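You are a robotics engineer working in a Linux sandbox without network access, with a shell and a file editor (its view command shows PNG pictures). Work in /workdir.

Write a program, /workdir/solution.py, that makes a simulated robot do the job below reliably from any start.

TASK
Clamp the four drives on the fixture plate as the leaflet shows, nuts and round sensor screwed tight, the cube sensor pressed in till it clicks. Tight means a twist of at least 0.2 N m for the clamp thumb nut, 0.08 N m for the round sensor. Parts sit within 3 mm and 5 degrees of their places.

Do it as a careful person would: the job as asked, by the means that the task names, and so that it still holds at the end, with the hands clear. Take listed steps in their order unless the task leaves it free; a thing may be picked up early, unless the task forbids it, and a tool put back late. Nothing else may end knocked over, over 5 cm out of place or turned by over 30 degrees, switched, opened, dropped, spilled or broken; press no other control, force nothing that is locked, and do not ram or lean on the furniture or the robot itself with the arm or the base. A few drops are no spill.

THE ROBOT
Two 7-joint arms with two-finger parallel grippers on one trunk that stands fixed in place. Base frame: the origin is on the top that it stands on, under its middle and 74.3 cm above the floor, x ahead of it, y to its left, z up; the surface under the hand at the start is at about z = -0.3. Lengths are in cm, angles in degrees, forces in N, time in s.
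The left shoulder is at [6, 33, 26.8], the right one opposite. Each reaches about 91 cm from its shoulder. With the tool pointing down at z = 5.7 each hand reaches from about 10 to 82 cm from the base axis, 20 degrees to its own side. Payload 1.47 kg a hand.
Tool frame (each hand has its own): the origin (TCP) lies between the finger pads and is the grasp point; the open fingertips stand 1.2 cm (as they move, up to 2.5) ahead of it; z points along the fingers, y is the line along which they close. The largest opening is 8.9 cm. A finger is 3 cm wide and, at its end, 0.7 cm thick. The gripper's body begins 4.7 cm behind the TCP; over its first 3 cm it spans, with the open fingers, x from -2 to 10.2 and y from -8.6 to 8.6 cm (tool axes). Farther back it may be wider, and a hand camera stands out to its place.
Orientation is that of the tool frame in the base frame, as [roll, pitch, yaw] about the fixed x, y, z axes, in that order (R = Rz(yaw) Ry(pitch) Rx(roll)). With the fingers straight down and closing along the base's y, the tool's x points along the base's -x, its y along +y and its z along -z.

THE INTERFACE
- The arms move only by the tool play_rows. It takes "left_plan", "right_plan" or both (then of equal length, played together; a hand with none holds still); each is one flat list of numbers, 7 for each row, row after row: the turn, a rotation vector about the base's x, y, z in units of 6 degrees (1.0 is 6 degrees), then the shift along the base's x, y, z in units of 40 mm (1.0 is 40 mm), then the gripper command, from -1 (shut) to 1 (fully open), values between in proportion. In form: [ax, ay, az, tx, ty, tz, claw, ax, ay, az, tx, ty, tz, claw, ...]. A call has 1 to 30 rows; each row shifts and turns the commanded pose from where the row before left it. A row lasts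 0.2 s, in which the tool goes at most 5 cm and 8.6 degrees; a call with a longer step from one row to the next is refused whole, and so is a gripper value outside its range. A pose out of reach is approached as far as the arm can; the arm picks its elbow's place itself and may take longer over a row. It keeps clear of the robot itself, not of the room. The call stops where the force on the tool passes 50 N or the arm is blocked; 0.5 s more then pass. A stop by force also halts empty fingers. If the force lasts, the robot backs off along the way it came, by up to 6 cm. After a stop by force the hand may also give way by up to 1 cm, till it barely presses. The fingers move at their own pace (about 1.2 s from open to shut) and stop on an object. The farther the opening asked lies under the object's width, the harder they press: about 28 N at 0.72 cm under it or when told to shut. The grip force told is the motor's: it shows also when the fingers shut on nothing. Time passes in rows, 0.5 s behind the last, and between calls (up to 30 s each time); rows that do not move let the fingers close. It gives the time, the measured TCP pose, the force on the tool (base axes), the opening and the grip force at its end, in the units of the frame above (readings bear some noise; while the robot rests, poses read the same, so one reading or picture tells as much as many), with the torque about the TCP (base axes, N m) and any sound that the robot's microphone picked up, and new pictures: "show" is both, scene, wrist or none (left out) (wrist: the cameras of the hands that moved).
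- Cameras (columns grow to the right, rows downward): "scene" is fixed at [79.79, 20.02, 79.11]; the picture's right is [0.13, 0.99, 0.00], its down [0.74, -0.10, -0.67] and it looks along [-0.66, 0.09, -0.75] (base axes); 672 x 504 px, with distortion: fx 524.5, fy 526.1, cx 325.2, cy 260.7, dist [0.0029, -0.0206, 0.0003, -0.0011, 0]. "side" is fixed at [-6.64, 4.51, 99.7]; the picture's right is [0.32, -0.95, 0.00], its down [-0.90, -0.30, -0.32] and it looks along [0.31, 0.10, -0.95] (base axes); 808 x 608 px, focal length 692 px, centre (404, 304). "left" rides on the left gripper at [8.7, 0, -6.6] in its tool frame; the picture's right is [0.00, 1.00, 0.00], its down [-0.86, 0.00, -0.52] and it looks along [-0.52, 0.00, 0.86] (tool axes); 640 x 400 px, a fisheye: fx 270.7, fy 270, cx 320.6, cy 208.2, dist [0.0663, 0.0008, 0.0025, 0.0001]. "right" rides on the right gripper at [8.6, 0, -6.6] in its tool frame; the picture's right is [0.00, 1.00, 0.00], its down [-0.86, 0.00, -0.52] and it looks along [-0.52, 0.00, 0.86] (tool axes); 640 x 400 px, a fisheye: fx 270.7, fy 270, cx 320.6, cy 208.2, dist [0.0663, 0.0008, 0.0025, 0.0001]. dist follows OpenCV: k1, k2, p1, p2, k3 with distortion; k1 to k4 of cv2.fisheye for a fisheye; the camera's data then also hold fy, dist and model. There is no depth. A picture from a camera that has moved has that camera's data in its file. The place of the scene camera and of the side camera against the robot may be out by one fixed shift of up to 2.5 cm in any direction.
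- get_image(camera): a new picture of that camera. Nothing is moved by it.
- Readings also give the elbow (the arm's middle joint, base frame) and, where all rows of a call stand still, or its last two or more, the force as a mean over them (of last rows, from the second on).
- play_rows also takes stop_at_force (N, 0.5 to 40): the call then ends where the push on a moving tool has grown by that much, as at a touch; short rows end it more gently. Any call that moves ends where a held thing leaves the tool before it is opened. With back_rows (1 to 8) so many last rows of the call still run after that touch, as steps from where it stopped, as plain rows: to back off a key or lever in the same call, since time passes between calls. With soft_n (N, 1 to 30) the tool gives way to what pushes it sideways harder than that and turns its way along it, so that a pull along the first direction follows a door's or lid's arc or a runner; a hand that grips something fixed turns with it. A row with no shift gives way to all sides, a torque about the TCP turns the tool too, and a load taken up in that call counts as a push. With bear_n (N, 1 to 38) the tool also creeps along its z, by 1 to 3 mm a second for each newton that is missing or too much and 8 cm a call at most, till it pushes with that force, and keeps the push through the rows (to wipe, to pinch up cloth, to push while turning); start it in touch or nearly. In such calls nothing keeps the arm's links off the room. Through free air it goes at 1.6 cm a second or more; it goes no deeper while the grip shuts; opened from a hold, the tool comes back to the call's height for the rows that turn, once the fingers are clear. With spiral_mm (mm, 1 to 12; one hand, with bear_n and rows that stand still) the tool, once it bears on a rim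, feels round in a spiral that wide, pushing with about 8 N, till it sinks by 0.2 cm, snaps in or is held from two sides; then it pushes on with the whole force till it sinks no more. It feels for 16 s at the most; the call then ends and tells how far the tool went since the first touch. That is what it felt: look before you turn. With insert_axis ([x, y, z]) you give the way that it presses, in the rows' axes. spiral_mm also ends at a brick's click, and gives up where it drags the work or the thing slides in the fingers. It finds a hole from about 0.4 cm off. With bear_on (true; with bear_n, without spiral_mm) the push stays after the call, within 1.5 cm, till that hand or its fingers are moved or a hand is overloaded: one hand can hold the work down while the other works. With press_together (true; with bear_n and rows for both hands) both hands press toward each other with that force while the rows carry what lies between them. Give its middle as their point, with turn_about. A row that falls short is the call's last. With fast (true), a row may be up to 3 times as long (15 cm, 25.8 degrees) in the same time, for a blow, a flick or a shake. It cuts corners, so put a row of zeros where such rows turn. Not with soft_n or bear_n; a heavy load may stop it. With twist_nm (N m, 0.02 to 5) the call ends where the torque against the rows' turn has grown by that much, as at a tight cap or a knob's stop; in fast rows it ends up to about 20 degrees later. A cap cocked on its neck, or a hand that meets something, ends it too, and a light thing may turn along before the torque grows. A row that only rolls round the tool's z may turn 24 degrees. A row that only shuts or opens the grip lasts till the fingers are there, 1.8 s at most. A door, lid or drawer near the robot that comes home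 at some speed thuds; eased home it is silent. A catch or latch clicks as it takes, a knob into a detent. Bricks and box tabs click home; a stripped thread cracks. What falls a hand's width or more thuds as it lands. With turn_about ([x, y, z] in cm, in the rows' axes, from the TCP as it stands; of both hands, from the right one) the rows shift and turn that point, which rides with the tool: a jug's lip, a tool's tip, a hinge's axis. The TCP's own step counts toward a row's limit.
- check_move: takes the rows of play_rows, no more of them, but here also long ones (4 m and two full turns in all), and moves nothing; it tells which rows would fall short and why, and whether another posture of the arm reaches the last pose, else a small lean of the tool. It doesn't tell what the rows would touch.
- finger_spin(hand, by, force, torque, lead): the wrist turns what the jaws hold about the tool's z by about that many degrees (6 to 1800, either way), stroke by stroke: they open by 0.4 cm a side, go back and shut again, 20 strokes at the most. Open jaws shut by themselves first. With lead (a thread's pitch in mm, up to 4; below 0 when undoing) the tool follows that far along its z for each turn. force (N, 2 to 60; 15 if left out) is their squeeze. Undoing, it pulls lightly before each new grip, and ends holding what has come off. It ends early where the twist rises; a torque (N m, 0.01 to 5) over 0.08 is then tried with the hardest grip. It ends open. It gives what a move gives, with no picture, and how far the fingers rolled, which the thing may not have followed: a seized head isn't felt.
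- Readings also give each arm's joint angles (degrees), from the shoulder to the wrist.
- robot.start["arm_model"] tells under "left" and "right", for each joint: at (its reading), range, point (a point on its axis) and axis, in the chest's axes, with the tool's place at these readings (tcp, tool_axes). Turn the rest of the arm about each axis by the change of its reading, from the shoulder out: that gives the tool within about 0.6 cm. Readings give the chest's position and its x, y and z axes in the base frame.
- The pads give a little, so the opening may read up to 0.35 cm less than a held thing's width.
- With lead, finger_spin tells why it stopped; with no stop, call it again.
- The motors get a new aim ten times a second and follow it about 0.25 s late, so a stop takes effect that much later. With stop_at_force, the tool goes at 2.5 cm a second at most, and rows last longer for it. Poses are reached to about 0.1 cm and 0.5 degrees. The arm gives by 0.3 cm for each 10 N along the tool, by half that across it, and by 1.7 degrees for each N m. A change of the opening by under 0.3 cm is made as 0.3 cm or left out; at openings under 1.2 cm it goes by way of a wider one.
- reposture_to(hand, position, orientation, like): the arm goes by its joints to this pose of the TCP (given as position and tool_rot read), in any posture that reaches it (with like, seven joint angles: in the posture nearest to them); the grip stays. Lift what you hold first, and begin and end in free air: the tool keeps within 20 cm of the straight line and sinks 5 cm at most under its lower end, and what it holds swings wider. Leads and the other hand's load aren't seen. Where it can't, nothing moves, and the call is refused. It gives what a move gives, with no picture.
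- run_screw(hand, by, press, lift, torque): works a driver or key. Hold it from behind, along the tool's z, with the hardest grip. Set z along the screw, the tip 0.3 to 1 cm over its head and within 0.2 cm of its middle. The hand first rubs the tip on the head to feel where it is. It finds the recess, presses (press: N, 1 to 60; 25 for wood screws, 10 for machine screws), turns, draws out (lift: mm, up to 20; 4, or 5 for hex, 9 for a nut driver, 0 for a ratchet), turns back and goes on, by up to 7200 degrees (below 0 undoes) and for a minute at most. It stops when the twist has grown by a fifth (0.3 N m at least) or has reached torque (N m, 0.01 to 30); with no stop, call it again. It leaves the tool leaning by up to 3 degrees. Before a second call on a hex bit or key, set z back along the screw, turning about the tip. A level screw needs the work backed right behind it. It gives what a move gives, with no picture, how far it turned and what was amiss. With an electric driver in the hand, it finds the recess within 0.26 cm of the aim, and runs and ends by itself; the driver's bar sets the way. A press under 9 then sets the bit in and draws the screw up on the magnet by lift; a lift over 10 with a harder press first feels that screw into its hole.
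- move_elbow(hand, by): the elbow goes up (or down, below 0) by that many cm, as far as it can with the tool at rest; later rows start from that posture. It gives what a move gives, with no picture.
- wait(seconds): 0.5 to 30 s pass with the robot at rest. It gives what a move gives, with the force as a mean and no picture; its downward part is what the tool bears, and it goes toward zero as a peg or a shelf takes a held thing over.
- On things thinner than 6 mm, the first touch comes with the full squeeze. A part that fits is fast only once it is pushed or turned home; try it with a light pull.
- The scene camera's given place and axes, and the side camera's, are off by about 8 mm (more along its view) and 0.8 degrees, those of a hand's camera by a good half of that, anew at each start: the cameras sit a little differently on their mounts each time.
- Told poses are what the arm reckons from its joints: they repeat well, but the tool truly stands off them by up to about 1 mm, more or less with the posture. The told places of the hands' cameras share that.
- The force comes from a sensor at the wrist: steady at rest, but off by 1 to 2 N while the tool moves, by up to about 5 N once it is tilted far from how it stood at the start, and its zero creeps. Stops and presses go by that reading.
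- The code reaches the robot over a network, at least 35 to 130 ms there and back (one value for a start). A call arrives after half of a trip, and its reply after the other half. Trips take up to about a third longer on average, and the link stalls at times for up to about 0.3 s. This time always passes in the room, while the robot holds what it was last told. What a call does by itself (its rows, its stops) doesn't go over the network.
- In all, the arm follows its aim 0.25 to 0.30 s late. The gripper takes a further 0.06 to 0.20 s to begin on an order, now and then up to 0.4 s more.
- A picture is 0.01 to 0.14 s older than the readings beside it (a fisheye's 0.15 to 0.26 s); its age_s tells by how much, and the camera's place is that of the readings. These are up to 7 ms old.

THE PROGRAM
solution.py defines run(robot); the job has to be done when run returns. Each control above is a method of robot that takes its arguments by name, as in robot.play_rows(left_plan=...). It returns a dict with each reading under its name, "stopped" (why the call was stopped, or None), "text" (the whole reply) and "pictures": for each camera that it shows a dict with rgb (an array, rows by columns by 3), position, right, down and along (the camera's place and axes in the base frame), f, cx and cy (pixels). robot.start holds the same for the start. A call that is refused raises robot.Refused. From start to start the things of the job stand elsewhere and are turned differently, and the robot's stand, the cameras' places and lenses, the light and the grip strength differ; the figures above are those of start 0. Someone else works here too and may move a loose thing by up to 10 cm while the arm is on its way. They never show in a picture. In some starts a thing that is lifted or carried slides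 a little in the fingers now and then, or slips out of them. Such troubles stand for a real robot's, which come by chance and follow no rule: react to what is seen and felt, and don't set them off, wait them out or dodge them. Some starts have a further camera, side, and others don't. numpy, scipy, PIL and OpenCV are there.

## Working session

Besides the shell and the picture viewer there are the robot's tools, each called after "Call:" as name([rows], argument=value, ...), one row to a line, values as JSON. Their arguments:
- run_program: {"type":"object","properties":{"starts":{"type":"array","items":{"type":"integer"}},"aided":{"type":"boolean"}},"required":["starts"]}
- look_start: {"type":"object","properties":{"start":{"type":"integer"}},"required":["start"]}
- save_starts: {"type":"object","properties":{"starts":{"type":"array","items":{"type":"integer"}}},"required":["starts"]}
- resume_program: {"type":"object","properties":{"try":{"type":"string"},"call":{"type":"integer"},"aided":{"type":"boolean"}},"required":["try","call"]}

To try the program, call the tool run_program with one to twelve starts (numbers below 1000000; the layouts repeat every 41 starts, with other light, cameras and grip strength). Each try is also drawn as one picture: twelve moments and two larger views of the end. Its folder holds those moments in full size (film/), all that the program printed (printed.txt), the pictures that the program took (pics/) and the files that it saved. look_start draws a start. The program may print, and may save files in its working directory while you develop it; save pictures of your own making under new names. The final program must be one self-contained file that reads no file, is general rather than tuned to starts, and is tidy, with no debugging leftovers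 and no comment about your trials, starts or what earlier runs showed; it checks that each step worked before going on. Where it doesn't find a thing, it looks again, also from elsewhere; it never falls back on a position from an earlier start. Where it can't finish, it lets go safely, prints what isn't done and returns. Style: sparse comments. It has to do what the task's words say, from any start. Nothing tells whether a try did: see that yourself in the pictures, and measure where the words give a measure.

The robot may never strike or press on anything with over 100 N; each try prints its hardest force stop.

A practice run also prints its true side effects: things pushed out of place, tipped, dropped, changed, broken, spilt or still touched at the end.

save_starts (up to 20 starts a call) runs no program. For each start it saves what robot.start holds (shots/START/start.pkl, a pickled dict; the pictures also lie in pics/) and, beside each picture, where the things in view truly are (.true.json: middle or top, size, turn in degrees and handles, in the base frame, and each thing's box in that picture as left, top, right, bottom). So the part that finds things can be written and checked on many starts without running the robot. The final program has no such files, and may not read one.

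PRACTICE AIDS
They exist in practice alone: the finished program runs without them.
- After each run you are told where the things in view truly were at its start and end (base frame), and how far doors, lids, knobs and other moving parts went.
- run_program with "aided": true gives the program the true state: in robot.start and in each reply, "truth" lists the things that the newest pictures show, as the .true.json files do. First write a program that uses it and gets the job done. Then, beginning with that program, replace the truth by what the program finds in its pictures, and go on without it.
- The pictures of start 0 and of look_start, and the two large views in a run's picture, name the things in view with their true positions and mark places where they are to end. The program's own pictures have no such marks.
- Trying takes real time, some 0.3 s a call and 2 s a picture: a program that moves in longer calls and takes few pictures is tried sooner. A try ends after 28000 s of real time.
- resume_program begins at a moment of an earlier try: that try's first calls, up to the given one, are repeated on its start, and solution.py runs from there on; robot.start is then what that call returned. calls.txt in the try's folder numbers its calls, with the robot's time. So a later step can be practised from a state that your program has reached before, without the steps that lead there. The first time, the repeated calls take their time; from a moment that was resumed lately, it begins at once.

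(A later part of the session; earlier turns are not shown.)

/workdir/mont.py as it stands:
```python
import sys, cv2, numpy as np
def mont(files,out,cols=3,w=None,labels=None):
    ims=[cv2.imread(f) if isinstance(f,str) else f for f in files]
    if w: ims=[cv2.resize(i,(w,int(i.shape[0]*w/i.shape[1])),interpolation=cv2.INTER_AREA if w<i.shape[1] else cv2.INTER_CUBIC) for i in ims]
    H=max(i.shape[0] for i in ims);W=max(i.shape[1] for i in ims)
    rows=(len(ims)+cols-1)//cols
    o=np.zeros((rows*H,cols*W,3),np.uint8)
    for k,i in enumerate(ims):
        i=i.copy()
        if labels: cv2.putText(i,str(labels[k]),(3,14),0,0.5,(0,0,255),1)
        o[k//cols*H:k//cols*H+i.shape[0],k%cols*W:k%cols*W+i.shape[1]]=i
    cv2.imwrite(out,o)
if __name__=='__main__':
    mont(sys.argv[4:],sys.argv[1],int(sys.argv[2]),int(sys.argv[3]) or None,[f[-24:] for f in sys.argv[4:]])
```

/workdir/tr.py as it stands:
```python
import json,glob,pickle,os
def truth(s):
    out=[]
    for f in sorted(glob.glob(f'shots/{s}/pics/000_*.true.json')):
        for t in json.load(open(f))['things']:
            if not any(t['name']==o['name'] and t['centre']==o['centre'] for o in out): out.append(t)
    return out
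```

```bash
cd /workdir && cat src/d_vision.py src/f_world.py
```

```text
from c_shapes import *  #dev


# ---------------------------------------------------------------- pictures

BENCH_COLOUR = np.array([110.0, 135.0, 155.0])


def paint_masks(rgb):
    """For each paint, the pixels of a white-balanced picture that may show it."""
    r, g, b = np.moveaxis(np.log(rgb + 8), -1, 0)
    warm, cool, light = r - g, b - g, rgb.max(-1)
    grey = (np.abs(warm) < 0.13) & (np.abs(cool) < 0.17) & (cool - warm < 0.19)
    dark = (light < 88) & (np.abs(warm) < 0.25) & (np.abs(cool) < 0.2) & ((cool - warm < 0.22) | (light < 50))
    return {
        "bench": (warm < -0.07) & (cool > 0.03) & (cool < 0.27) & (cool - warm > 0.17) & (light > 55),
        "pale": grey & (light > 75),
        "cream": (warm > -0.09) & (warm < 0.15) & (cool > -0.25) & (cool - warm < 0.1) & (light > 45),
        "label": (np.abs(warm) < 0.2) & (np.abs(cool) < 0.25),
        "dark": dark,
        "black": dark & (light < 52),
        "red": (warm > 0.33) & (cool > -0.4) & (cool < 0.25),
        "maroon": (warm > 0.08) & (cool > -0.2) & (cool < warm + 0.07) & (cool < 0.35) & (light > 38),
        "olive": (warm > -0.2) & (warm < 0.42) & (cool < -0.08) & (light > 30),
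        "brass": (warm > -0.06) & (warm < 0.42) & (cool < np.where(light > 200, -0.15, -0.33)) & (light > 35),
        "green": (warm < -0.2) & (cool < -0.12) & (light > 35),
        "blue": (cool > 0.3) & (warm < 0.02) & (light > 45),
        "purple": (warm > 0.1) & (cool > 0.18) & (cool > 0.8 * warm) & (light > 38),
    }


class View:
    """A picture from a hand's fisheye camera, with what of the robot stood in it."""

    def __init__(self, picture, hand):
        self.hand, self.rgb = hand, picture["rgb"]
        axes = Rotation.from_matrix(np.c_[picture["right"], picture["down"], picture["along"]]).as_matrix()
        self.told = pose(picture["position"], axes)
        self.focal = np.array([picture["f"], picture["fy"]])
        self.middle = np.array([picture["cx"], picture["cy"]]) - 0.5
        self.bend = np.r_[1, picture["dist"]][::-1]
        self.tool, self.fingers = hand.pose, finger_solids(hand.opening)
        self.load = hand.load and (hand.load, hand.pose @ hand.held)
        self.spheres = []
        for side in (hand, hand.other):
            C, r, link = side.arm.spheres(side.joints)
            self.spheres += list(np.c_[C[0], r][(link < 5) | (side is not hand)]) + list(beads(C[0, 0], C[0, 0] - 24 * Z, 5.5, 5))

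    @property
    def camera(self):
        return self.told @ self.hand.mount

    @property
    def eye(self):
        return self.camera[:3, 3]

    def image(self):
        burnt = np.clip((self.rgb.min(-1, keepdims=True) - 215.0) / 30, 0, 1)
        gains = self.hand.gains + burnt * (self.hand.gains.mean() - self.hand.gains)
        return cv2.GaussianBlur(np.float32(self.rgb * gains), (0, 0), 0.6)

    def masks(self):
        return paint_masks(self.image)

    def project(self, P):
        L = apply(inv(self.camera), P)
        aside = np.hypot(L[..., 0], L[..., 1]) + 1e-12
        angle = np.arctan2(aside, L[..., 2])
        return L[..., :2] * (angle * np.polyval(self.bend, angle ** 2) / aside)[..., None] * self.focal + self.middle

    def rays(self, pixels):
        """Sight lines in the camera's axes."""
        v = (pixels - self.middle) / self.focal
        angle = radius = norm(v) + 1e-12
        for _ in range(15):
            angle = radius / np.polyval(self.bend, angle ** 2)
        return np.c_[v * (np.sin(angle) / radius)[:, None], np.cos(angle)]

    def frames(self, pixels):
        return (pixels > 2).all(-1) & (pixels < np.array(self.rgb.shape[1::-1]) - 3).all(-1) & (norm(pixels - self.middle) < 305)

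    def lookup(self, mask, pixels):
        column, row = np.moveaxis(np.clip(pixels + 0.5, 0, np.array(mask.shape[1::-1]) - 1).astype(int), -1, 0)
        return mask[row, column]

    def sees(self, P, others=(), margin=0.0):
        """Which points lie in the picture, hidden neither by the robot nor by the given (part, pose) pairs."""
        seen, eye, back = self.frames(self.project(P)), self.eye, inv(self.tool)
        for solid in self.fingers:
            seen[seen] = ~solid.hides(apply(back, P[seen]), apply(back, eye), margin)
        sight, spheres = P[seen] - eye, np.array(self.spheres)
        ahead = unit(sight) @ (spheres[:, :3] - eye).T
        seen[seen] = ~((ahead > 0) & (ahead < norm(sight)[:, None])
                       & (norm(spheres[:, :3] - eye) ** 2 - ahead ** 2 < spheres[:, 3] ** 2)).any(1)
        for part, T in others:
            seen[seen] = ~part.shape.hides(apply(inv(T), P[seen]), apply(inv(T), eye))
        return seen

    def open_area(self):
        """The pixels that show the room rather than the robot."""
        rows, columns = self.rgb.shape[:2]
        pixels = np.stack(np.meshgrid(np.arange(1.5, columns, 4), np.arange(1.5, rows, 4)), -1)
        area = self.frames(pixels)
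        area[area] = self.sees(apply(self.camera, 80 * self.rays(pixels[area])), [self.load] if self.load else [], 0.5)
        return np.kron(area, np.ones((4, 4), bool))

    def shows(self, paints, pixels):
        """1 where a pixel shows its paint, 0 where it does not, NaN for paints that mirror or vanish."""
        shown = np.full(len(pixels), np.nan)
        for paint in set(paints) & set(self.masks):
            shown[paints == paint] = self.lookup(self.masks[paint], pixels[paints == paint])
        return shown


# ---------------------------------------------------------------- fitting a shape to pictures

class Outline:
    """The edges of a shape that a view shows, and the picture's edges found across each of them."""

    def __init__(self, view, shape, T, others, reach):
        eye = apply(inv(T), view.eye)
        sight = unit(eye - shape.points)
        f1, f2 = (sight * shape.n1).sum(1), (sight * shape.n2).sum(1)
        rim = f1 * f2 < 0
        seen = rim | ((np.minimum(f1, f2) > 0.1) & ~shape.smooth)
        lifted = shape.points + 0.02 * unit(shape.n1 + shape.n2)
        seen[seen] = view.sees(apply(T, lifted[seen]), others)
        seen[seen] = ~shape.hides(lifted[seen], eye)
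        self.count = seen.sum()
        if not self.count:
            return
        P, centre, rim = apply(T, shape.points[seen]), apply(T, shape.centre), rim[seen]
        self.pixels = pixels = view.project(P)
        slopes = np.stack([view.project(P + 0.01 * axis) - pixels for axis in (X, Y, Z)], -1) / 0.01
        along = np.einsum("nij,nj->ni", slopes, shape.steps[seen] @ T[:3, :3].T)
        across = unit(along)[:, ::-1] * [1, -1]
        rate = np.einsum("ni,nij->nj", across, slopes)
        outward = np.sign((rate * ((shape.n1 + shape.n2)[seen] @ T[:3, :3].T)).sum(1, keepdims=True))
        self.across = across = across * outward
        self.rates = np.c_[rate, np.cross(P - centre, rate)] * outward
        self.weights = np.minimum(norm(along), 4) / 4 * np.where(rim, 1, 0.5) * np.where(shape.paints[seen] == "steel", 0.5, 1)

        span = int(np.clip(reach * norm(rate).max() + 4, 5, 45))
        spots = pixels[:, None] + np.arange(-span, span + 0.1, 0.5)[:, None] * across[:, None]
        colours = np.mean([cv2.remap(view.image, np.float32(spots + side * unit(along)[:, None]), None, cv2.INTER_CUBIC,
                                     borderMode=cv2.BORDER_REPLICATE) for side in (-1, 0, 1)], 0)
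        step = norm(colours[:, 4:] - colours[:, :-4])
        before, here, after = step[:, :-2], step[:, 1:-1], step[:, 2:]
        contrast = np.where((here > before) & (here >= after), here / (norm(colours[:, 3:-3]) + 60), 0)
        best = np.argsort(-contrast, 1)[:, :3 + span // 3]
        before, here, after, contrast = (np.take_along_axis(a, best, 1) for a in (before, here, after, contrast))
        self.offsets = (best + 3 + np.clip((after - before) / (4 * here - 2 * before - 2 * after + 1e-6), -1, 1)) / 2 - span
        inside = pixels[:, None] + (self.offsets - 1.6)[..., None] * across[:, None]
        wrong = view.shows(np.repeat(shape.paints[seen], best.shape[1]), inside.reshape(-1, 2)).reshape(best.shape) == 0
        self.trust = contrast ** 2 / (contrast ** 2 + 0.07 ** 2) * np.where(wrong, 0.35, 1) * (0.7 + np.minimum(contrast, 0.3))

    def agreement(self, x, blur):
        return self.trust * np.exp(-0.5 * ((self.offsets - (self.rates @ x)[:, None]) / blur) ** 2)

    def votes(self, moves, blur):
        """How well the edges agree after each of many small moves."""
        grid = np.arange(-46, 47)
        table = (self.trust[..., None] * np.exp(-0.5 * ((self.offsets[..., None] - grid) / blur) ** 2)).max(1)
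        index = np.clip(np.float32(self.rates) @ np.float32(moves.T) + 46.5, 0, 92).astype(np.intp)
        return self.weights @ np.take_along_axis(table, index, 1)


class Fit:
    """A shape's pose refined on pictures. `spread` has the expected errors as columns of shift and turn."""

    def __init__(self, views, shape, T, spread, others=()):
        self.pose, self.edges, self.paint, self.evidence, self.total = T, 0.0, 0.0, 0.0, 0.0
        sizes = norm(spread[:3].T) + norm(spread[3:].T) * shape.half.max()
        used = np.zeros(len(sizes))
        for stage, (reach, blurs) in enumerate(((2.5 * sizes.max(), (2.5, 2, 1.5)), (0.1, (2, 1.4, 1, 1)), (0, (1, 0.7, 0.7)))):
            self.outlines = outlines = [o for o in (Outline(v, shape, self.pose, others, reach) for v in views) if o.count]
            if not outlines:
                return
            u = np.zeros(len(sizes))
            if stage == 0:
                tries = np.random.default_rng(0).normal(0, 1, (1200, len(u))) * np.linspace(0, 1.6, 1200)[:, None]
                tries *= sizes > 0.25 * sizes.max()
                votes = sum(o.votes(tries @ spread.T, 1.8) for o in outlines)
                u = tries[np.argmax(votes * (1 - 0.012 * (tries ** 2).sum(1)))]
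            for blur in np.repeat(blurs, 2):
                H, g = np.eye(len(u)), -used
                for o in outlines:
                    share = o.agreement(spread @ u, blur)
                    share = share / (share.sum(1, keepdims=True) + 0.15) * o.weights[:, None] / blur ** 2
                    J = o.rates @ spread
                    H, g = H + J.T @ (J * share.sum(1, keepdims=True)), g + J.T @ (share * o.offsets).sum(1)
                u = np.linalg.solve(H, g)
            used = used + u
            self.pose = about(apply(self.pose, shape.centre), twist(spread @ u)) @ self.pose
        self.evidence = sum(o.weights.sum() for o in outlines)
        self.edges = sum(o.weights @ o.agreement(spread @ u, 1.0).max(1) for o in outlines) / self.evidence
        right, area = painted(views, shape, self.pose, others)
        if area.any():
            self.paint = np.exp(np.average(np.log((right + 0.05 * area + 0.2) / (1.05 * area + 0.7)), weights=np.sqrt(area)))
        self.total = (self.edges - 0.3) * self.evidence + 0.5 * (right - 0.3 * area).sum()

    @property
    def score(self):
        return self.edges * self.paint


def painted(views, shape, T, others):
    """For each paint, how much of its surface is seen in the right colour, and how much is seen at all."""
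    colours = shape.skin_paints
    right, area = np.zeros((2, len(colours)))
    for view in views:
        eye = apply(inv(T), view.eye)
        lifted = shape.skin + 0.02 * shape.skin_normals
        facing = (unit(eye - shape.skin) * shape.skin_normals).sum(1)
        seen = (facing > 0.25) & np.isin(colours, list(view.masks))
        seen[seen] = view.sees(apply(T, lifted[seen]), others)
        seen[seen] = ~shape.hides(lifted[seen], eye)
        area[seen] += facing[seen] ** 2
        right[seen] += facing[seen] ** 2 * view.shows(colours[seen], view.project(apply(T, shape.skin[seen])))
    return np.array([(right[colours == colour].sum(), area[colours == colour].sum()) for colour in set(colours)]).T


def leeway(aside, up, tilt, yaw, axes=np.eye(3)):
    """A spread for Fit, from cm and degrees."""
    return np.kron(np.eye(2), axes) * np.r_[np.broadcast_to(aside, 2), up, np.radians(np.r_[np.broadcast_to(tilt, 2), yaw])]


# ---------------------------------------------------------------- calibrating the hand cameras

def balance_white(views):
    """Gains that give the bench its usual colour."""
    pixels = np.concatenate([cv2.blur(v.rgb, (5, 5))[v.open_area][::23] for v in views]).astype(float)
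    r, g, b = np.log(pixels + 8).T
    bench = (b - r > 0.1) & (b - r < 0.8) & (np.abs(b - g - 0.4 * (b - r)) < 0.1) & (pixels[:, 1] > 75)
    tint = b - r
    counts, bins = np.histogram(tint[bench], np.arange(0.1, 0.8, 0.01))
    counts = ndimage.gaussian_filter1d(counts.astype(float), 2.0)
    peaks = np.flatnonzero((counts == ndimage.maximum_filter1d(counts, 9)) & (counts > 0.2 * counts.max()))
    return BENCH_COLOUR / np.median(pixels[bench & (np.abs(tint - bins[peaks[-1]]) < 0.05)], 0)


def match_views(views):
    """Spots seen in two views: both views' numbers and both sight lines."""
    sift, spots = cv2.SIFT_create(1500, contrastThreshold=0.012, enable_precise_upscale=True), []
    for view in views:
        mask = cv2.erode(np.uint8(view.open_area), np.ones((17, 17)))
        keys, looks = sift.detectAndCompute(cv2.cvtColor(view.rgb, cv2.COLOR_RGB2GRAY), mask)
        small = np.array([k.size < 8 for k in keys])
        spots.append((view.rays(np.array([k.pt for k in keys]))[small], np.sqrt(looks / looks.sum(1, keepdims=True))[small]))
    matches = []
    for i, j in itertools.combinations(range(len(views)), 2):
        (a, looks_a), (b, looks_b) = spots[i], spots[j]
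        planes = unit(np.cross(a @ views[i].told[:3, :3].T, views[j].eye - views[i].eye))
        alike = np.where(np.abs(planes @ views[j].told[:3, :3] @ b.T) < 0.07, looks_a @ looks_b.T, 0)
        best, (second, first) = alike.argmax(1), np.partition(alike, -2, 1)[:, -2:].T
        good = (alike.argmax(0)[best] == np.arange(len(a))) & (first > 0.9) & (1 - first < 0.55 * (1 - second))
        matches += [(i, j, *a[k], *b[best[k]]) for k in np.flatnonzero(good)]
    matches = np.array(matches)
    return matches[:, :2].T.astype(int), np.stack([matches[:, 2:5], matches[:, 5:]])


def adjust_mounts(views, numbers, rays, anchors):
    """Sets each camera's place on its hand so that matched sight lines meet.

    `anchors` has for each hand a point, in the told and in the true camera's axes.
    """
    hands = list(dict.fromkeys(v.hand for v in views))
    owner, told = np.array([hands.index(v.hand) for v in views]), np.array([v.told for v in views])
    prior = np.array([0.3, 0.3, 0.7, 0.007, 0.007, 0.007] * len(hands) + ([0.04] * 3 + [0.0006] * 3) * len(views))
    x, rows = np.zeros(len(prior)), np.arange(numbers.shape[1])

    def lines(nudge):
        moves = x.reshape(-1, 6)
        C = (told @ [twist(m + nudge) for m in moves[owner] + moves[len(hands):]])[numbers]
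        return list(zip(C[..., :3, 3], np.einsum("snij,snj->sni", C[..., :3, :3], rays)))

    def miss(first, second):
        na, nb = np.cross(second[0] - first[0], first[1]), np.cross(second[0] - first[0], second[1])
        return (na * second[1]).sum(1) / np.hypot(norm(na), norm(nb)) * views[0].focal[0]

    for blur in (8, 4, 2, 1, 0.6, 0.4, 0.4, 0.4):
        first, second = lines(0)
        errors, J = miss(first, second), np.zeros((len(rows), len(x)))
        for k, nudge in enumerate(np.eye(6) * 1e-5):
            moved = lines(nudge)
            for view, changed in zip(numbers, (miss(moved[0], second), miss(first, moved[1]))):
                for slot in (owner[view], len(hands) + view):
                    J[rows, 6 * slot + k] += (changed - errors) / 1e-5
        weights = 1 / (1 + (errors / blur) ** 2) ** 2 / blur ** 2
        H, g = J.T @ (J * weights[:, None]) + np.diag(prior ** -2), J.T @ (weights * errors) + x / prior ** 2
        for hand, (given, seen) in anchors.items():
            own = slice(6 * hands.index(hand), 6 * hands.index(hand) + 6)
            A = np.c_[np.eye(3), np.cross(np.eye(3), seen).T] / 0.015
            H[own, own] += A.T @ A
            g[own] += A.T @ (apply(twist(x[own]), seen) - given) / 0.015
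        x -= np.linalg.solve(H, g)
    for hand, move in zip(hands, x.reshape(-1, 6)):
        hand.mount = twist(move)


def calibrate(views):
    """Finds both cameras' colour gains and true places."""
    numbers, rays = match_views(views)
    adjust_mounts(views, numbers, rays, {})
    anchors = {}
    for hand in {v.hand for v in views}:
        own = [v for v in views if v.hand is hand]
        hand.gains = balance_white(own)
        still = copy.copy(own[-1])
        still.rgb, still.fingers = np.mean([v.rgb for v in own], 0), []
        found = Fit([still], pads_shape(hand.opening), still.tool, leeway(0.15, 0.35, 0.1, 0.1, still.tool[:3, :3]))
        if found.edges > 0.6:
            anchors[hand] = (inv(still.told) @ still.tool)[:3, 3], (inv(still.camera) @ found.pose)[:3, 3]
    adjust_mounts(views, numbers, rays, anchors)
from d_vision import *  #dev


# ---------------------------------------------------------------- what stands where

class Part:
    def __init__(self, kind, name):
        self.kind, self.name, self.shape = kind, name, SHAPES[kind]
        self.pose = self.last_seen = None

    def lay(self, T):
        """Notes the pose; a round part that lies has its y up, and a sleeve that stands has its z up."""
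        up = T[2, :3]
        if self.shape.is_round and abs(up[2]) < 0.7:
            T = T @ turn(Z, -np.degrees(np.arctan2(up[0], up[1])))
        elif self.kind == "sleeve" and up[2] < 0:
            T = T @ about(self.shape.centre, DOWN)
        self.pose = T
        self.last_seen = self.centre

    @contextlib.contextmanager
    def imagined(self, T):
        here, self.pose = self.pose, T
        yield
        self.pose = here

    @property
    def centre(self):
        return apply(self.pose, self.shape.centre)

    def distance(self, P):
        local = apply(inv(self.pose), P)
        return np.min([body_distance(local - centre, half, is_round) for centre, half, is_round in self.shape.bodies], 0)


def body_distance(P, half, is_round):
    excess = np.abs(P) - half
    if is_round:
        excess = np.stack([np.hypot(P[..., 0], P[..., 1]) - half[0], excess[..., 2]], -1)
    return norm(np.maximum(excess, 0)) + np.minimum(excess.max(-1), 0)


# The bench is mapped on a grid; rows run along x and columns along y.
CELL = 0.4
GRID_LOW = np.array([-6.0, -36.0])
GRID = np.stack(np.meshgrid(np.arange(-6, 66, CELL), np.arange(-36, 96, CELL), indexing="ij"), -1)
FLOORS = (0.0, BOARD_TOP, PLATE_TOP, BOSS_TOP)
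HOLDER_FLOORS = {"sleeve": BOARD_TOP, **dict.fromkeys(DRIVES, RACK_FLOOR)}
CLUTTER_HEIGHT, LEAFLET_DEPTH, LEAFLET_LEAN, LEAFLET_NEAREST = 4.0, 12.0, np.radians(30), 40.0
# How far from the line between the shoulders the arms may swing.
ROAM = 68.0
# The robot's mast and the feet of its arms: pose, half size, round.
ROBOT_BODIES = [(shift(0, 0, 4), (5.6, 5.6, 4.5), True), (shift(-1.8, 0, 9.8), (9.4, 2.8, 1.5), False),
                (shift(0, 0, 11) @ turn(Y, -15.3) @ shift(z=40), (2.4, 2.4, 40), True),
                (shift(-15, 0, 85), (12, 16, 14), False)]
for _y in (-33, 33):
    ROBOT_BODIES += [(shift(6, _y, 11), (5.2, 5.2, 11), True), (shift(5, _y, 0), (8.5, 6.5, 1.2), False)]


class World:
    """The known parts, the leaflets, and a map of whatever else stands on the bench."""

    def __init__(self):
        self.parts, self.bumps = [], []
        self.level = -0.5
        self.leaflets = (LEAFLET_NEAREST - GRID[..., 0]) * np.cos(LEAFLET_LEAN)
        self.bench = self.inland = self.clutter = self.bare = None

    def placed(self, without=()):
        return [p for p in self.parts if p.pose is not None and p not in without]

    def around(self, part):
        return [(p, p.pose) for p in self.placed([part])]

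    @staticmethod
    def robot_distance(P):
        return np.min([body_distance(apply(inv(T), P), half, r) for T, half, r in ROBOT_BODIES], 0)

    @staticmethod
    def berth_distance(P):
        """To the space round the feet of its arms that the robot keeps the hands out of."""
        return np.hypot(P[..., 0] - 6, np.abs(P[..., 1]) - 33) - np.interp(P[..., 2], (6, 11), (7.6, 6.6))

    def wall_distance(self, P):
        """To the leaning leaflets, to whatever rises behind them, and to the bounds of the arms' space."""
        feet = P - np.minimum((P[..., 2:] - self.level) * np.tan(LEAFLET_LEAN), LEAFLET_DEPTH) * X
        return np.minimum(on_map(self.leaflets, feet), ROAM - np.hypot(P[..., 0] - 6, np.maximum(np.abs(P[..., 1]) - 33, 0)))

    def part_distance(self, P, without=(), within=6.0):
        d = np.full(P.shape[:-1], within)
        for part in self.placed(without):
            close = norm(P - part.centre) < norm(part.shape.half) + within
            if close.any():
                d[close] = np.minimum(d[close], part.distance(P[close]))
        return d

    def distance(self, P, without=(), within=6.0):
        """From points to the nearest thing on the bench; exact only up to `within`."""
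        height, d = P[..., 2] - self.level, self.wall_distance(P)
        if self.clutter is None:
            return np.minimum(d, height - STUD_TOP - 1)
        low = height < STUD_TOP + 2 + within
        clutter = np.maximum(on_map(self.clutter, P[low]), height[low] - CLUTTER_HEIGHT)
        d[low] = np.min([d[low], clutter, self.part_distance(P[low], without, within)], 0)
        return d

    def supports(self, part, T):
        """Whether a part in this pose rests on the bench or on another part, and does not run through one."""
        P = apply(T, part.shape.skin)
        holders = ("plate", "rack", "comb", "board") if part.kind in HOLDER_FLOORS else ("plate",)
        if (self.part_distance(P, [p for p in self.parts if p is part or p.kind in holders]) < -0.15).mean() > 0.12:
            return False
        low = P[P[:, 2] < P[:, 2].mean()]
        height = low[:, 2].min() - self.level
        return (part.kind == "plate" or -0.4 < height < 0.4 + HOLDER_FLOORS.get(part.kind, 0)
                or height > 0 and self.part_distance(low, [part]).min() < 0.3)

    def settled(self, part, T):
        """The pose made level and put on its floor, where it nearly is so already."""
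        shape, up, centre = part.shape, side_up(T), apply(T, part.shape.centre)
        level = about(centre, pose(R=Rotation.align_vectors([Z], [T[:3, :3] @ up])[0].as_matrix())) @ T
        corners = apply(level, shape.corners)
        if norm(corners - apply(T, shape.corners)).max() > 0.2 or shape.is_round and not up[2]:
            return T
        on_bench = self.part_distance(np.array([[*centre[:2], self.level + 0.3]]), [part])[0] > 0
        drop = min(self.level + np.array(FLOORS[:1] if on_bench else FLOORS[1:]) - corners[:, 2].min(), key=abs)
        return shift(z=drop) @ level if abs(drop) < (0.4 if on_bench else 0.28) else level


def on_map(values, P):
    return ndimage.map_coordinates(values, np.moveaxis((P[..., :2] - GRID_LOW) / CELL, -1, 0), order=1, mode="nearest")
```

```bash
cd /workdir && cat src/n_job.py
```

```text
from m_looking import *  #dev


# ---------------------------------------------------------------- doing the job

# Where a seat may be from where it is seen: along the pads, across them, and turned (as a shift of the part's ends).
SEAT_ERRORS = np.stack(np.mgrid[-15:16, -15:16, -4:5], -1) / 30
# Torque, lead in mm, most turns.
THREADS = {"round": (0.12, 0.6, 7), "nut": (0.3, 1.1, 11)}
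MOST_PUSH = 44.0


def likeliest_seat(touches, lever):
    """The seat error that best explains where, and how high up on a rim or its chamfer, a part has touched."""
    errors = np.abs(SEAT_ERRORS[..., None, :] - touches[:, :3])
    away = np.maximum(errors[..., 0], errors[..., 1] + errors[..., 2])
    heights = np.clip(touches[:, 3] - np.median(touches[:, 3]), -0.3, 0.3)
    odds = (1 + norm(SEAT_ERRORS / (0.26, 0.26, 1.1 * lever)) ** 2) ** -3 * np.prod(1 - 0.85 * np.exp(-(away / 0.09) ** 4), -1)
    odds *= sum(np.exp(-200 * len(touches) * np.var(heights - np.minimum(away, chamfer), -1)) for chamfer in (0, 0.15, 0.3))
    return SEAT_ERRORS.reshape(-1, 3)[ndimage.gaussian_filter(odds, 1.5, mode="constant").argmax()]


class Job:
    def __init__(self, robot):
        self.world, readings = World(), dict(robot.start)
        self.hands = left, right = [Hand(robot, name, readings, self.world) for name in HANDS]
        left.other, right.other = right, left
        self.plate = Part("plate", "fixture plate")
        self.steps = leaflet_steps(self.plate)
        self.world.parts += [self.plate] + [step.part for step in self.steps]
        self.scout = Scout(self.world, self.hands, self.plate, self.steps)
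        self.towed = False

    def above(self, hand, T):
        return raised(T, self.world, hand.load, hand.held)

    def withdraw(self, hand):
        """Rises from the work; an empty hand first slackens its fingers."""
        high = self.above(hand, hand.aim)
        if gap(high, hand.aim)[0] > 0.1:
            if not hand.load and hand.asked < hand.opening - 0.2:
                hand.grip(hand.opening + 0.7)
            hand.line(high, 8)

    def reach(self, hand, part, grasp):
        """Follows a part by sight till the fingers hold it."""
        def hover():
            return raised(part.pose @ grasp.tool, self.world, part, inv(grasp.tool))

        hand.grip(grasp.opening)
        hand.travel([hover(), part.pose @ grasp.tool])
        views = [hand.look()]
        if not self.scout.follow(part, views, 0.25):
            raise Trouble(f"the {part.name} is no longer where it was")
        out = part.pose[:3, :3] @ side_up(part.pose)
        near = pose(4 * out) @ part.pose @ grasp.tool
        if not hand.feel(near):
            raise Trouble(f"something is in the way of the {part.name}")
        views.append(hand.look())
        before = part.centre
        if not self.scout.follow(part, views[1:], 0.25) or norm(part.centre - before) > 0.3:
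            raise Trouble(f"the {part.name} is no longer where it was")
        self.scout.follow(part, views, 0.08)
        T = part.pose @ grasp.tool
        if not hand.feel(T) and gap(hand.pose, T)[0] > 0.3:
            raise Trouble(f"the fingers do not get round the {part.name}")
        miss = untwist(inv(hand.pose) @ T) * [1, 0, 1, 0, 1, 0]
        hand.grip(0)
        if abs(hand.opening - grasp.width) > grasp.tolerance:
            raise Trouble(f"the fingers did not close on the {part.name}")
        hand.load, hand.held, hand.load_width = part, twist(miss) @ inv(grasp.tool), hand.opening
        origin, part.pose, hand.sag = part.pose, None, -hand.pose[2, :3]
        return origin

    def lift(self, hand):
        if not hand.feel(shift(z=2.5) @ hand.aim, 38):
            raise Trouble(f"the {hand.load.name} is stuck")
        self.withdraw(hand)

    def bring(self, hand, place, base, entry, sweep=0):
        """Carries the load to just over a place, given on a base part or else in the room; gives the tool's pose for it."""
        part = hand.load

        def target():
            return (base.pose @ place if base else place) @ inv(hand.held)

        def carry():
            hand.travel([self.above(hand, target()), target()] + swings(target(), 1.3 * sweep)[::6])
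            return hand.look()

        views = [carry()]
        if base and not self.scout.follow(self.plate, views, 0.2):
            self.scout.locate(self.plate)
            views = [carry()]
        self.scout.sight_load(hand, views[0])
        if not hand.feel(shift(z=entry + 0.8) @ target()):
            raise Trouble(f"something is in the way of the {part.name}")
        views.append(hand.look())
        self.scout.sight_load(hand, views[1])
        if base and not self.scout.follow(base, views, 0.12 if base is self.plate else 0.05):
            raise Trouble(f"the {base.name} is no longer where it was")
        return target()

    def offer(self, hand, T, entry):
        """Lowers the load till it touches, and tries again a little aside while it only meets the rim."""
        part, threaded = hand.load, entry and hand.load.kind in THREADS
        seat = flat(*(T @ hand.held)[:3, 3], yaw_of(T))
        tool, lever = inv(seat) @ T, np.radians(part.shape.half[:2].max())
        guess, bias, touches = np.zeros(3), np.zeros(3), []
        while len(touches) < (14 if entry else 2):
            x, y, ends = guess + bias
            aimed = seat @ flat(x, y, 0, ends / lever) @ tool
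            hand.feel(shift(z=max(hand.aim[2, 3] - T[2, 3], 0)) @ aimed, 8)
            hand.feel(shift(z=-0.5) @ aimed, 7 if len(touches) > 1 else 4, 2.5 if entry > 5 else 1.5)
            # Once past the rim, it is only rubbing on its guide.
            for force in (9, 12, 15):
                if not threaded and 0.3 < (hand.pose - T)[2, 3] < entry - 0.6:
                    hand.feel(shift(z=-0.2) @ aimed, force, 1.5)
            at = inv(seat) @ hand.pose @ inv(tool)
            touches.append([at[0, 3], at[1, 3], yaw_of(at) * lever, at[2, 3]])
            if threaded:
                hand.line(shift(z=-0.15) @ hand.aim)
            elif at[2, 3] < (min(entry - 0.06, 0.6) if entry else 0.6):
                return
            # A thread that has taken holds the part down.
            if not hand.feel(shift(z=0.6) @ hand.aim, 4 if threaded else 10, 1.5) and threaded and at[2, 3] < entry + 0.3:
                return
            bias -= np.clip(touches[-1][:3] - guess, -0.1, 0.1) * [0.5, 0.5, 0]
            guess = likeliest_seat(np.array(touches), lever)
        raise Trouble(f"the {part.name} does not go into its seat")

    def leave(self, hand, part, opening, on_plate=False):
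        """Opens, draws back, and tells whether the part is seen to stay in the pose expected."""
        hand.grip(opening)
        hand.feel(shift(z=4) @ hand.aim, 8)
        view = hand.look()
        if on_plate:
            self.scout.follow(self.plate, [view], 0.15)
        stays = self.scout.follow(part, [view], 0.1, 0.2)
        self.withdraw(hand)
        return stays

    def set_down(self, hand, grasp, place):
        part = hand.load
        entry = 2.0 if part.kind in HOLDER_FLOORS and side_up(place) is Z else 0.0
        self.offer(hand, self.bring(hand, place, None, entry), entry)
        if not self.leave(hand, hand.unload(place), grasp.opening):
            raise Trouble(f"the {part.name} did not stay as it was set down")

    def tow(self, hand, grasp, goal):
        """Slides the plate over the bench by a stud."""
        slide = (goal - self.plate.pose)[:3, 3]
        self.reach(hand, self.plate, grasp)
        self.towed = True
        try:
            hand.feel(pose(slide) @ hand.aim, 20, 1.5)
        finally:
            hand.load = None
            self.plate.lay(self.world.settled(self.plate, hand.aim @ hand.held))
            hand.grip(grasp.opening)
        self.withdraw(hand)
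        stud = grasp.tool[:3, 3]
        self.scout.locate(self.plate, [self.plate.pose @ about(stud, turn(Z, angle)) for angle in range(-18, 19, 3)])

    def screw(self, hand, part, sweep):
        """Turns a part till it is tight; the round sensor in single strokes, which keep the hand off the stud."""
        torque, lead, turns = THREADS[part.kind]
        middle, rolled = hand.aim, 0.0
        while rolled < 360 * turns:
            stroke = 1080
            if part.kind == "round":
                stroke = 2 * sweep if rolled else sweep
                if rolled:
                    hand.line(pose(hand.aim[:3, 3], (middle @ turn(Z, -sweep))[:3, :3]))
            reply = hand.call("finger_spin", hand=hand.name, by=stroke, torque=torque, lead=lead)
            hand.aim, hand.asked = hand.pose, hand.opening
            if reply["stopped"]:
                return "torque asked" in reply["stopped"]
            rolled += max(float(reply.get("fingers rolled", stroke)), 30)
        return False

    def press(self, hand):
        """Pushes ever harder till a click is heard, steering out the side force so that the push stays straight."""
        start, zero = hand.aim, hand.rest()
        for push in np.r_[np.arange(5, MOST_PUSH, 3), [MOST_PUSH] * 3]:
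            if clicked(hand) or hand.pose[2, 3] < start[2, 3] - 0.35:
                break
            if not hand.line(pose((hand.rest() - zero - push * Z) * [0.022, 0.022, 0.035]) @ hand.aim):
                break
        hand.line(pose(hand.pose[:3, 3], start[:3, :3]), 3)
        return clicked(hand)

    def seat(self, hand, grasp, step, T):
        part, hand.heard = step.part, ""
        self.offer(hand, T, step.entry)
        hand.unload(T @ hand.held)
        if part.kind in THREADS:
            step.fastened = self.screw(hand, part, step.sweep)
        elif part.kind == "cube":
            step.fastened = self.press(hand) or self.press_from_above(hand, grasp, part)
        if not (self.leave(hand, part, max(grasp.opening, hand.asked), part.kind in FASTENED) and step.sits()):
            raise Trouble(f"the {part.name} is not seen in its seat")
        if not step.fastened:
            raise Trouble(f"the {part.name} is not fast yet")

    def press_from_above(self, hand, grasp, cube):
        """Presses with the fingertips on the cube's top, to either side of its pin."""
        hand.grip(grasp.opening)
        hand.feel(shift(z=2) @ hand.aim)
        hand.grip(0.9)
        return not hand.feel(shift(z=-2) @ hand.aim, 4, 1.0) and self.press(hand)

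    def advance(self, step):
        """Makes the next move that brings a part toward its seat."""
        part, seats = step.part, [step.base.pose @ seat for seat in step.seats]
        started = part.kind in FASTENED and step.sits(step.entry)
        step.sweep = seat_sweep(self.hands, part, [part.pose] if started else seats)
        if part.kind == "round" and (step.sweep or 0) < 20 and not (started or self.towed):
            move = plan_tow(self.hands, self.plate, part, step.seats)
            if move:
                self.hands.sort(key=lambda hand: hand is not move[0])
                return self.tow(*move)
        if step.sweep is None:
            raise Trouble(f"no hand can get at the seat of the {part.name}")
        move = plan(self.hands, part, [part.pose] if started else seats, step.sweep, not started)
        if not move:
            raise Trouble(f"no hand can get at the {part.name}")
        hand, grasp, goal = move
        self.hands.sort(key=lambda other: other is not hand)
        seat, at = next((own for own, T in zip(step.seats, seats) if T is goal), None), part.pose
        step.hunches = [at]
        try:
            step.hunches = [self.reach(hand, part, grasp)]
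            if started:
                return self.seat(hand, grasp, step, shift(z=seats[0][2, 3] - at[2, 3]) @ hand.aim)
            self.lift(hand)
            at = goal
            if seat is None:
                return self.set_down(hand, grasp, goal)
            self.seat(hand, grasp, step, self.bring(hand, seat, step.base, step.entry, step.sweep))
        except Trouble:
            hand.shunned.append(at @ grasp.tool)
            self.put_back(hand, grasp, step.hunches[0])
            raise

    def put_back(self, hand, grasp, origin):
        """Frees a hand of its load: where that came from, on a free spot, or at last straight below."""
        if hand.load:
            spots = sorted(bench_goals(self.world, hand.load, side_up(origin)), key=lambda goal: goal[1] + gap(goal[0], origin)[1] / 30)
            places = (T for T, _ in spots if np.isfinite(crowding(self.world, T @ inv(hand.held), grasp, [])))
            for place in [origin, *itertools.islice(places, 4)]:
                if hand.load:
                    with contextlib.suppress(Trouble):
                        self.withdraw(hand)
                        self.set_down(hand, grasp, place)
        self.drop_gently(hand)

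    def drop_gently(self, hand):
        if hand.load:
            hand.feel(shift(z=self.world.level - hand.aim[2, 3]) @ hand.aim)
            self.leave(hand, hand.unload(hand.pose @ hand.held), hand.opening + 0.7)

    def do(self, step):
        part, troubles, unsure = step.part, 0, False
        for hand in self.hands:
            hand.shunned = []
        for _ in range(14):
            try:
                if unsure or part.pose is None:
                    seat = step.base.pose @ step.seats[0]
                    self.scout.locate(part, step.hunches + [seat, shift(z=min(step.entry, 1.0)) @ seat])
                    unsure = False
                if step.fastened and step.sits():
                    step.done = True
                    part.lay(min((step.base.pose @ seat for seat in step.seats), key=lambda T: gap(T, part.pose)[1]))
                    return
                self.advance(step)
            except Trouble as trouble:
                print(f"Trying again: {trouble}.")
                troubles, unsure = troubles + 1, True
                with contextlib.suppress(NoWay):
                    self.withdraw(self.hands[0])
                if troubles > 6:
                    raise
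        raise Trouble(f"the {part.name} does not get to its seat")

    def clear_away(self):
        for hand in self.hands:
            for action in (self.drop_gently, self.withdraw, Hand.park):
                with contextlib.suppress(Trouble):
                    action(hand)


def clicked(hand):
    return "snap" in hand.heard or "click" in hand.heard


def run(robot):
    job = Job(robot)
    try:
        job.scout.survey()
        for step in job.steps:
            job.do(step)
    except (Trouble, robot.Refused) as trouble:
        print(f"Stopping: {trouble}.")
    finally:
        job.clear_away()
    left = [step.part.name for step in job.steps if not step.done]
    print("Not done: " + ", ".join(left) + "." if left else "The fixture is built.")
```

```bash
cd /workdir && cat dv.py && ls runs/025_start8 && cat t16.py | head -60 && ls *.py
```

```text
import sys,pickle,time,glob,os;sys.path.insert(0,'src')
import importlib
globals().update({k:v for k,v in importlib.import_module(sorted(os.path.basename(f)[:-3] for f in glob.glob('src/[a-z]_*.py'))[-1]).__dict__.items() if not k.startswith('__')})
from d_vision import *
from mont import mont
import tr
exec(open('dev_truth.py').read())
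np.set_printoptions(linewidth=200,suppress=True,precision=3)
class Rb: start=pickle.load(open('shots/0/start.pkl','rb'))
def load(path,told_mount=False):
    D=pickle.load(open(path+'/views.pkl','rb'));R=dict(Rb.start);W=World();H={h:Hand(Rb,h,R,W) for h in HANDS};H['left'].other=H['right'];H['right'].other=H['left'];V=[]
    pics=[f for f in sorted(glob.glob(path+'/pics/*.png'),key=lambda f:int(os.path.basename(f).split('_')[0])) if not os.path.basename(f).startswith('000_')]
    for i,d in enumerate(D):
        if 'rgb' not in d['pic']: d['pic']['rgb']=cv2.imread(pics[i-len(D)])[...,::-1].copy()
        h=d['hand'];a=H[h]
        for k in HANDS: R[k+'_joint angles']=d['q'][k]
        R[h+'_position']=d['tool'][:3,3];R[h+'_tool_rot']=Rotation.from_matrix(d['tool'][:3,:3]).as_euler('xyz',degrees=True);R[h+'_gripper_width']=d['opening']
        a.load=d['load'] and Part(d['parts'][d['load']][0],d['load']);a.held=d['held']
        if told_mount: a.mount=d['mount'];a.gains=d.get('gains',a.gains)
        v=View(d['pic'],a);v.d=d;V.append(v)
    for a in H.values(): a.load=None
    return W,H,V
def things(V):
    out=[]
    for v in V:
        for t in v.d['truth'] or []:
            if not any(t['name']==o['name'] and norm(np.subtract(t['centre'],o['centre']))<.3 for o in out): out.append(t)
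    return out
def overlay(v,shape,T,others=(),size=380,half=None,found=False):
    o=Outline(v,shape,T,others,0)
    u=v.project(apply(T,shape.corners)) if not o.count else o.pixels
    c=(u.min(0)+u.max(0))/2;half=half or np.ptp(u,axis=0).max()/2+8;k=size/2/half
    im=cv2.warpAffine((255*(v.rgb[...,::-1]/255.)**.7).astype(np.uint8),np.array([[k,0,size/2-k*c[0]],[0,k,size/2-k*c[1]]]),(size,size),flags=cv2.INTER_CUBIC)
    if o.count:
        for p,a in zip(o.pixels,o.agreement(np.zeros(6),1).max(1)): cv2.circle(im,tuple((((p-c)*k+size/2)*16).astype(int).tolist()),14,(0,255,0) if a>.4 else (0,0,255),-1,cv2.LINE_AA,4)
    return im
def loadcal(s):
    W,H,V=load(f'runs/010_start{s}');f=f'runs/010_start{s}/cal.pkl'
    if not os.path.exists(f): c=calibrate(V);pickle.dump((c,{k:(h.mount,h.gains) for k,h in H.items()}),open(f,'wb'))
    c,m=pickle.load(open(f,'rb'))
    for k,h in H.items(): h.mount,h.gains=m[k]
    return W,H,V,c
def world_at(W,v,skip=None):
    W.parts=[];W.level=v.d['level']
    for n,(k,T) in v.d['parts'].items():
        p=Part(k,n);W.parts.append(p)
        if T is not None and n!=skip: p.lay(T)
    return next((p for p in W.parts if p.name==skip),None)
def state(run,s,tag):
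    st=[x for x in pickle.load(open(f'runs/{run}_start{s}/states.pkl','rb')) if x['tag']==tag][0]
    J=Job(Rb);W=J.world;W.level=st['level'];W.leaflets,W.bench,W.clutter,W.bare=st['maps'];W.inland=(ndimage.distance_transform_edt(W.bench)-ndimage.distance_transform_edt(~W.bench))*CELL
    W.parts+=[Part(k,n) for k,n,_,_ in st['parts'][len(W.parts):]]
    for p,(k,n,T,l) in zip(W.parts,st['parts']): p.pose,p.last_seen=T,l
    for a,x in zip(J.steps,st['steps']): a.done,a.fastened=x
    return J,W,next(a for a in J.steps if a.part.name==tag)
def tight(W,p,T,g):
    r=[]
    for i,Pt in enumerate(hand_points((g.width,g.opening))):
        Pt=apply(T,Pt);m=(.12,.45)[i]
        r+=[(W.wall_distance(Pt).min()-m,i,'wall'),(W.distance(Pt,W.parts).min()-m+1e-4,i,'clutter'),(W.robot_distance(Pt).min()-.2-m,i,'robot'),(W.berth_distance(Pt).min()-m,i,'berth'),(Pt[:,2].min()-W.level-(0,.7)[i],i,'table')]
        r+=[(q.distance(Pt).min()-m+1e-3,i,q.name) for q in W.placed([p])]
    return '%.2f %d %s'%min(r)
calls.txt
film
film.png
log.txt
pics
printed.txt
solution.py
states.pkl
views.pkl
from dv import *
for s,i in ((1,20),(0,15),(6,24),(14,15)):
    W,H,V=load(f'runs/015_start{s}',True)
    T=V[i].d['parts']['round sensor'][1];p=world_at(W,V[i],'round sensor');C=Census(V[:15 if s==6 else 11],W);outline_bench(C);map_bench(C)
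    for vs in () and ([V[i]],V[i+1:i+5],best_views(V[i+5:i+16],p.shape,T,[],4)):
        f=Fit(vs,p.shape,T,leeway(.15,.1,2,6));o='e%.2f p%.2f s%.2f |'%(f.edges,f.paint,f.score)
        for A in (W.parts[0].pose@shift(*BOSS,2.4),W.parts[0].pose@shift(*BOSS,1.2),shift(.9,0)@T,shift(0,1.2)@T):
            f=Fit(vs,p.shape,A,leeway(.15,.1,2,6));o+=' %.2f'%f.score
        print(s,o)
    for vs in (V[i+1:i+5],V[i+5:i+16]):
        C=Census(vs,W);t=time.time();p.pose=None;r=C.find(p,LOOKS['round'][2],FLOORS,None);print('  find',r,C.note[0],sorted(C.note[1])[::-1][:6],len(C.note[1]),C.note[2] and (round(C.note[2].score,2),C.note[2].pose[:3,3]-T[:3,3],round(tilt_of(C.note[2].pose))),round(time.time()-t))
ba0.py
base0.py
build.py
dev_log.py
dev_truth.py
dv.py
e2.py
ed.py
exp_flip.py
exp_nut.py
m2.py
m3.py
meas.py
mont.py
mv.py
plot_lay.py
resume.py
sh.py
solution.py
t1.py
t10.py
t11.py
t12.py
t13.py
t14.py
t15.py
t16.py
t17.py
t18.py
t19.py
t2.py
t20.py
t21.py
t22.py
t23.py
t24.py
t25.py
t26.py
t27.py
t28.py
t29.py
t3.py
t30.py
t31.py
t32.py
t33.py
t34.py
t35.py
t36.py
t37.py
t38.py
t39.py
t4.py
t40.py
t5.py
t6.py
t7.py
t8.py
t9.py
tr.py
x1.py
x2.py
x3.py
x4.py
x5.py
x6.py
```

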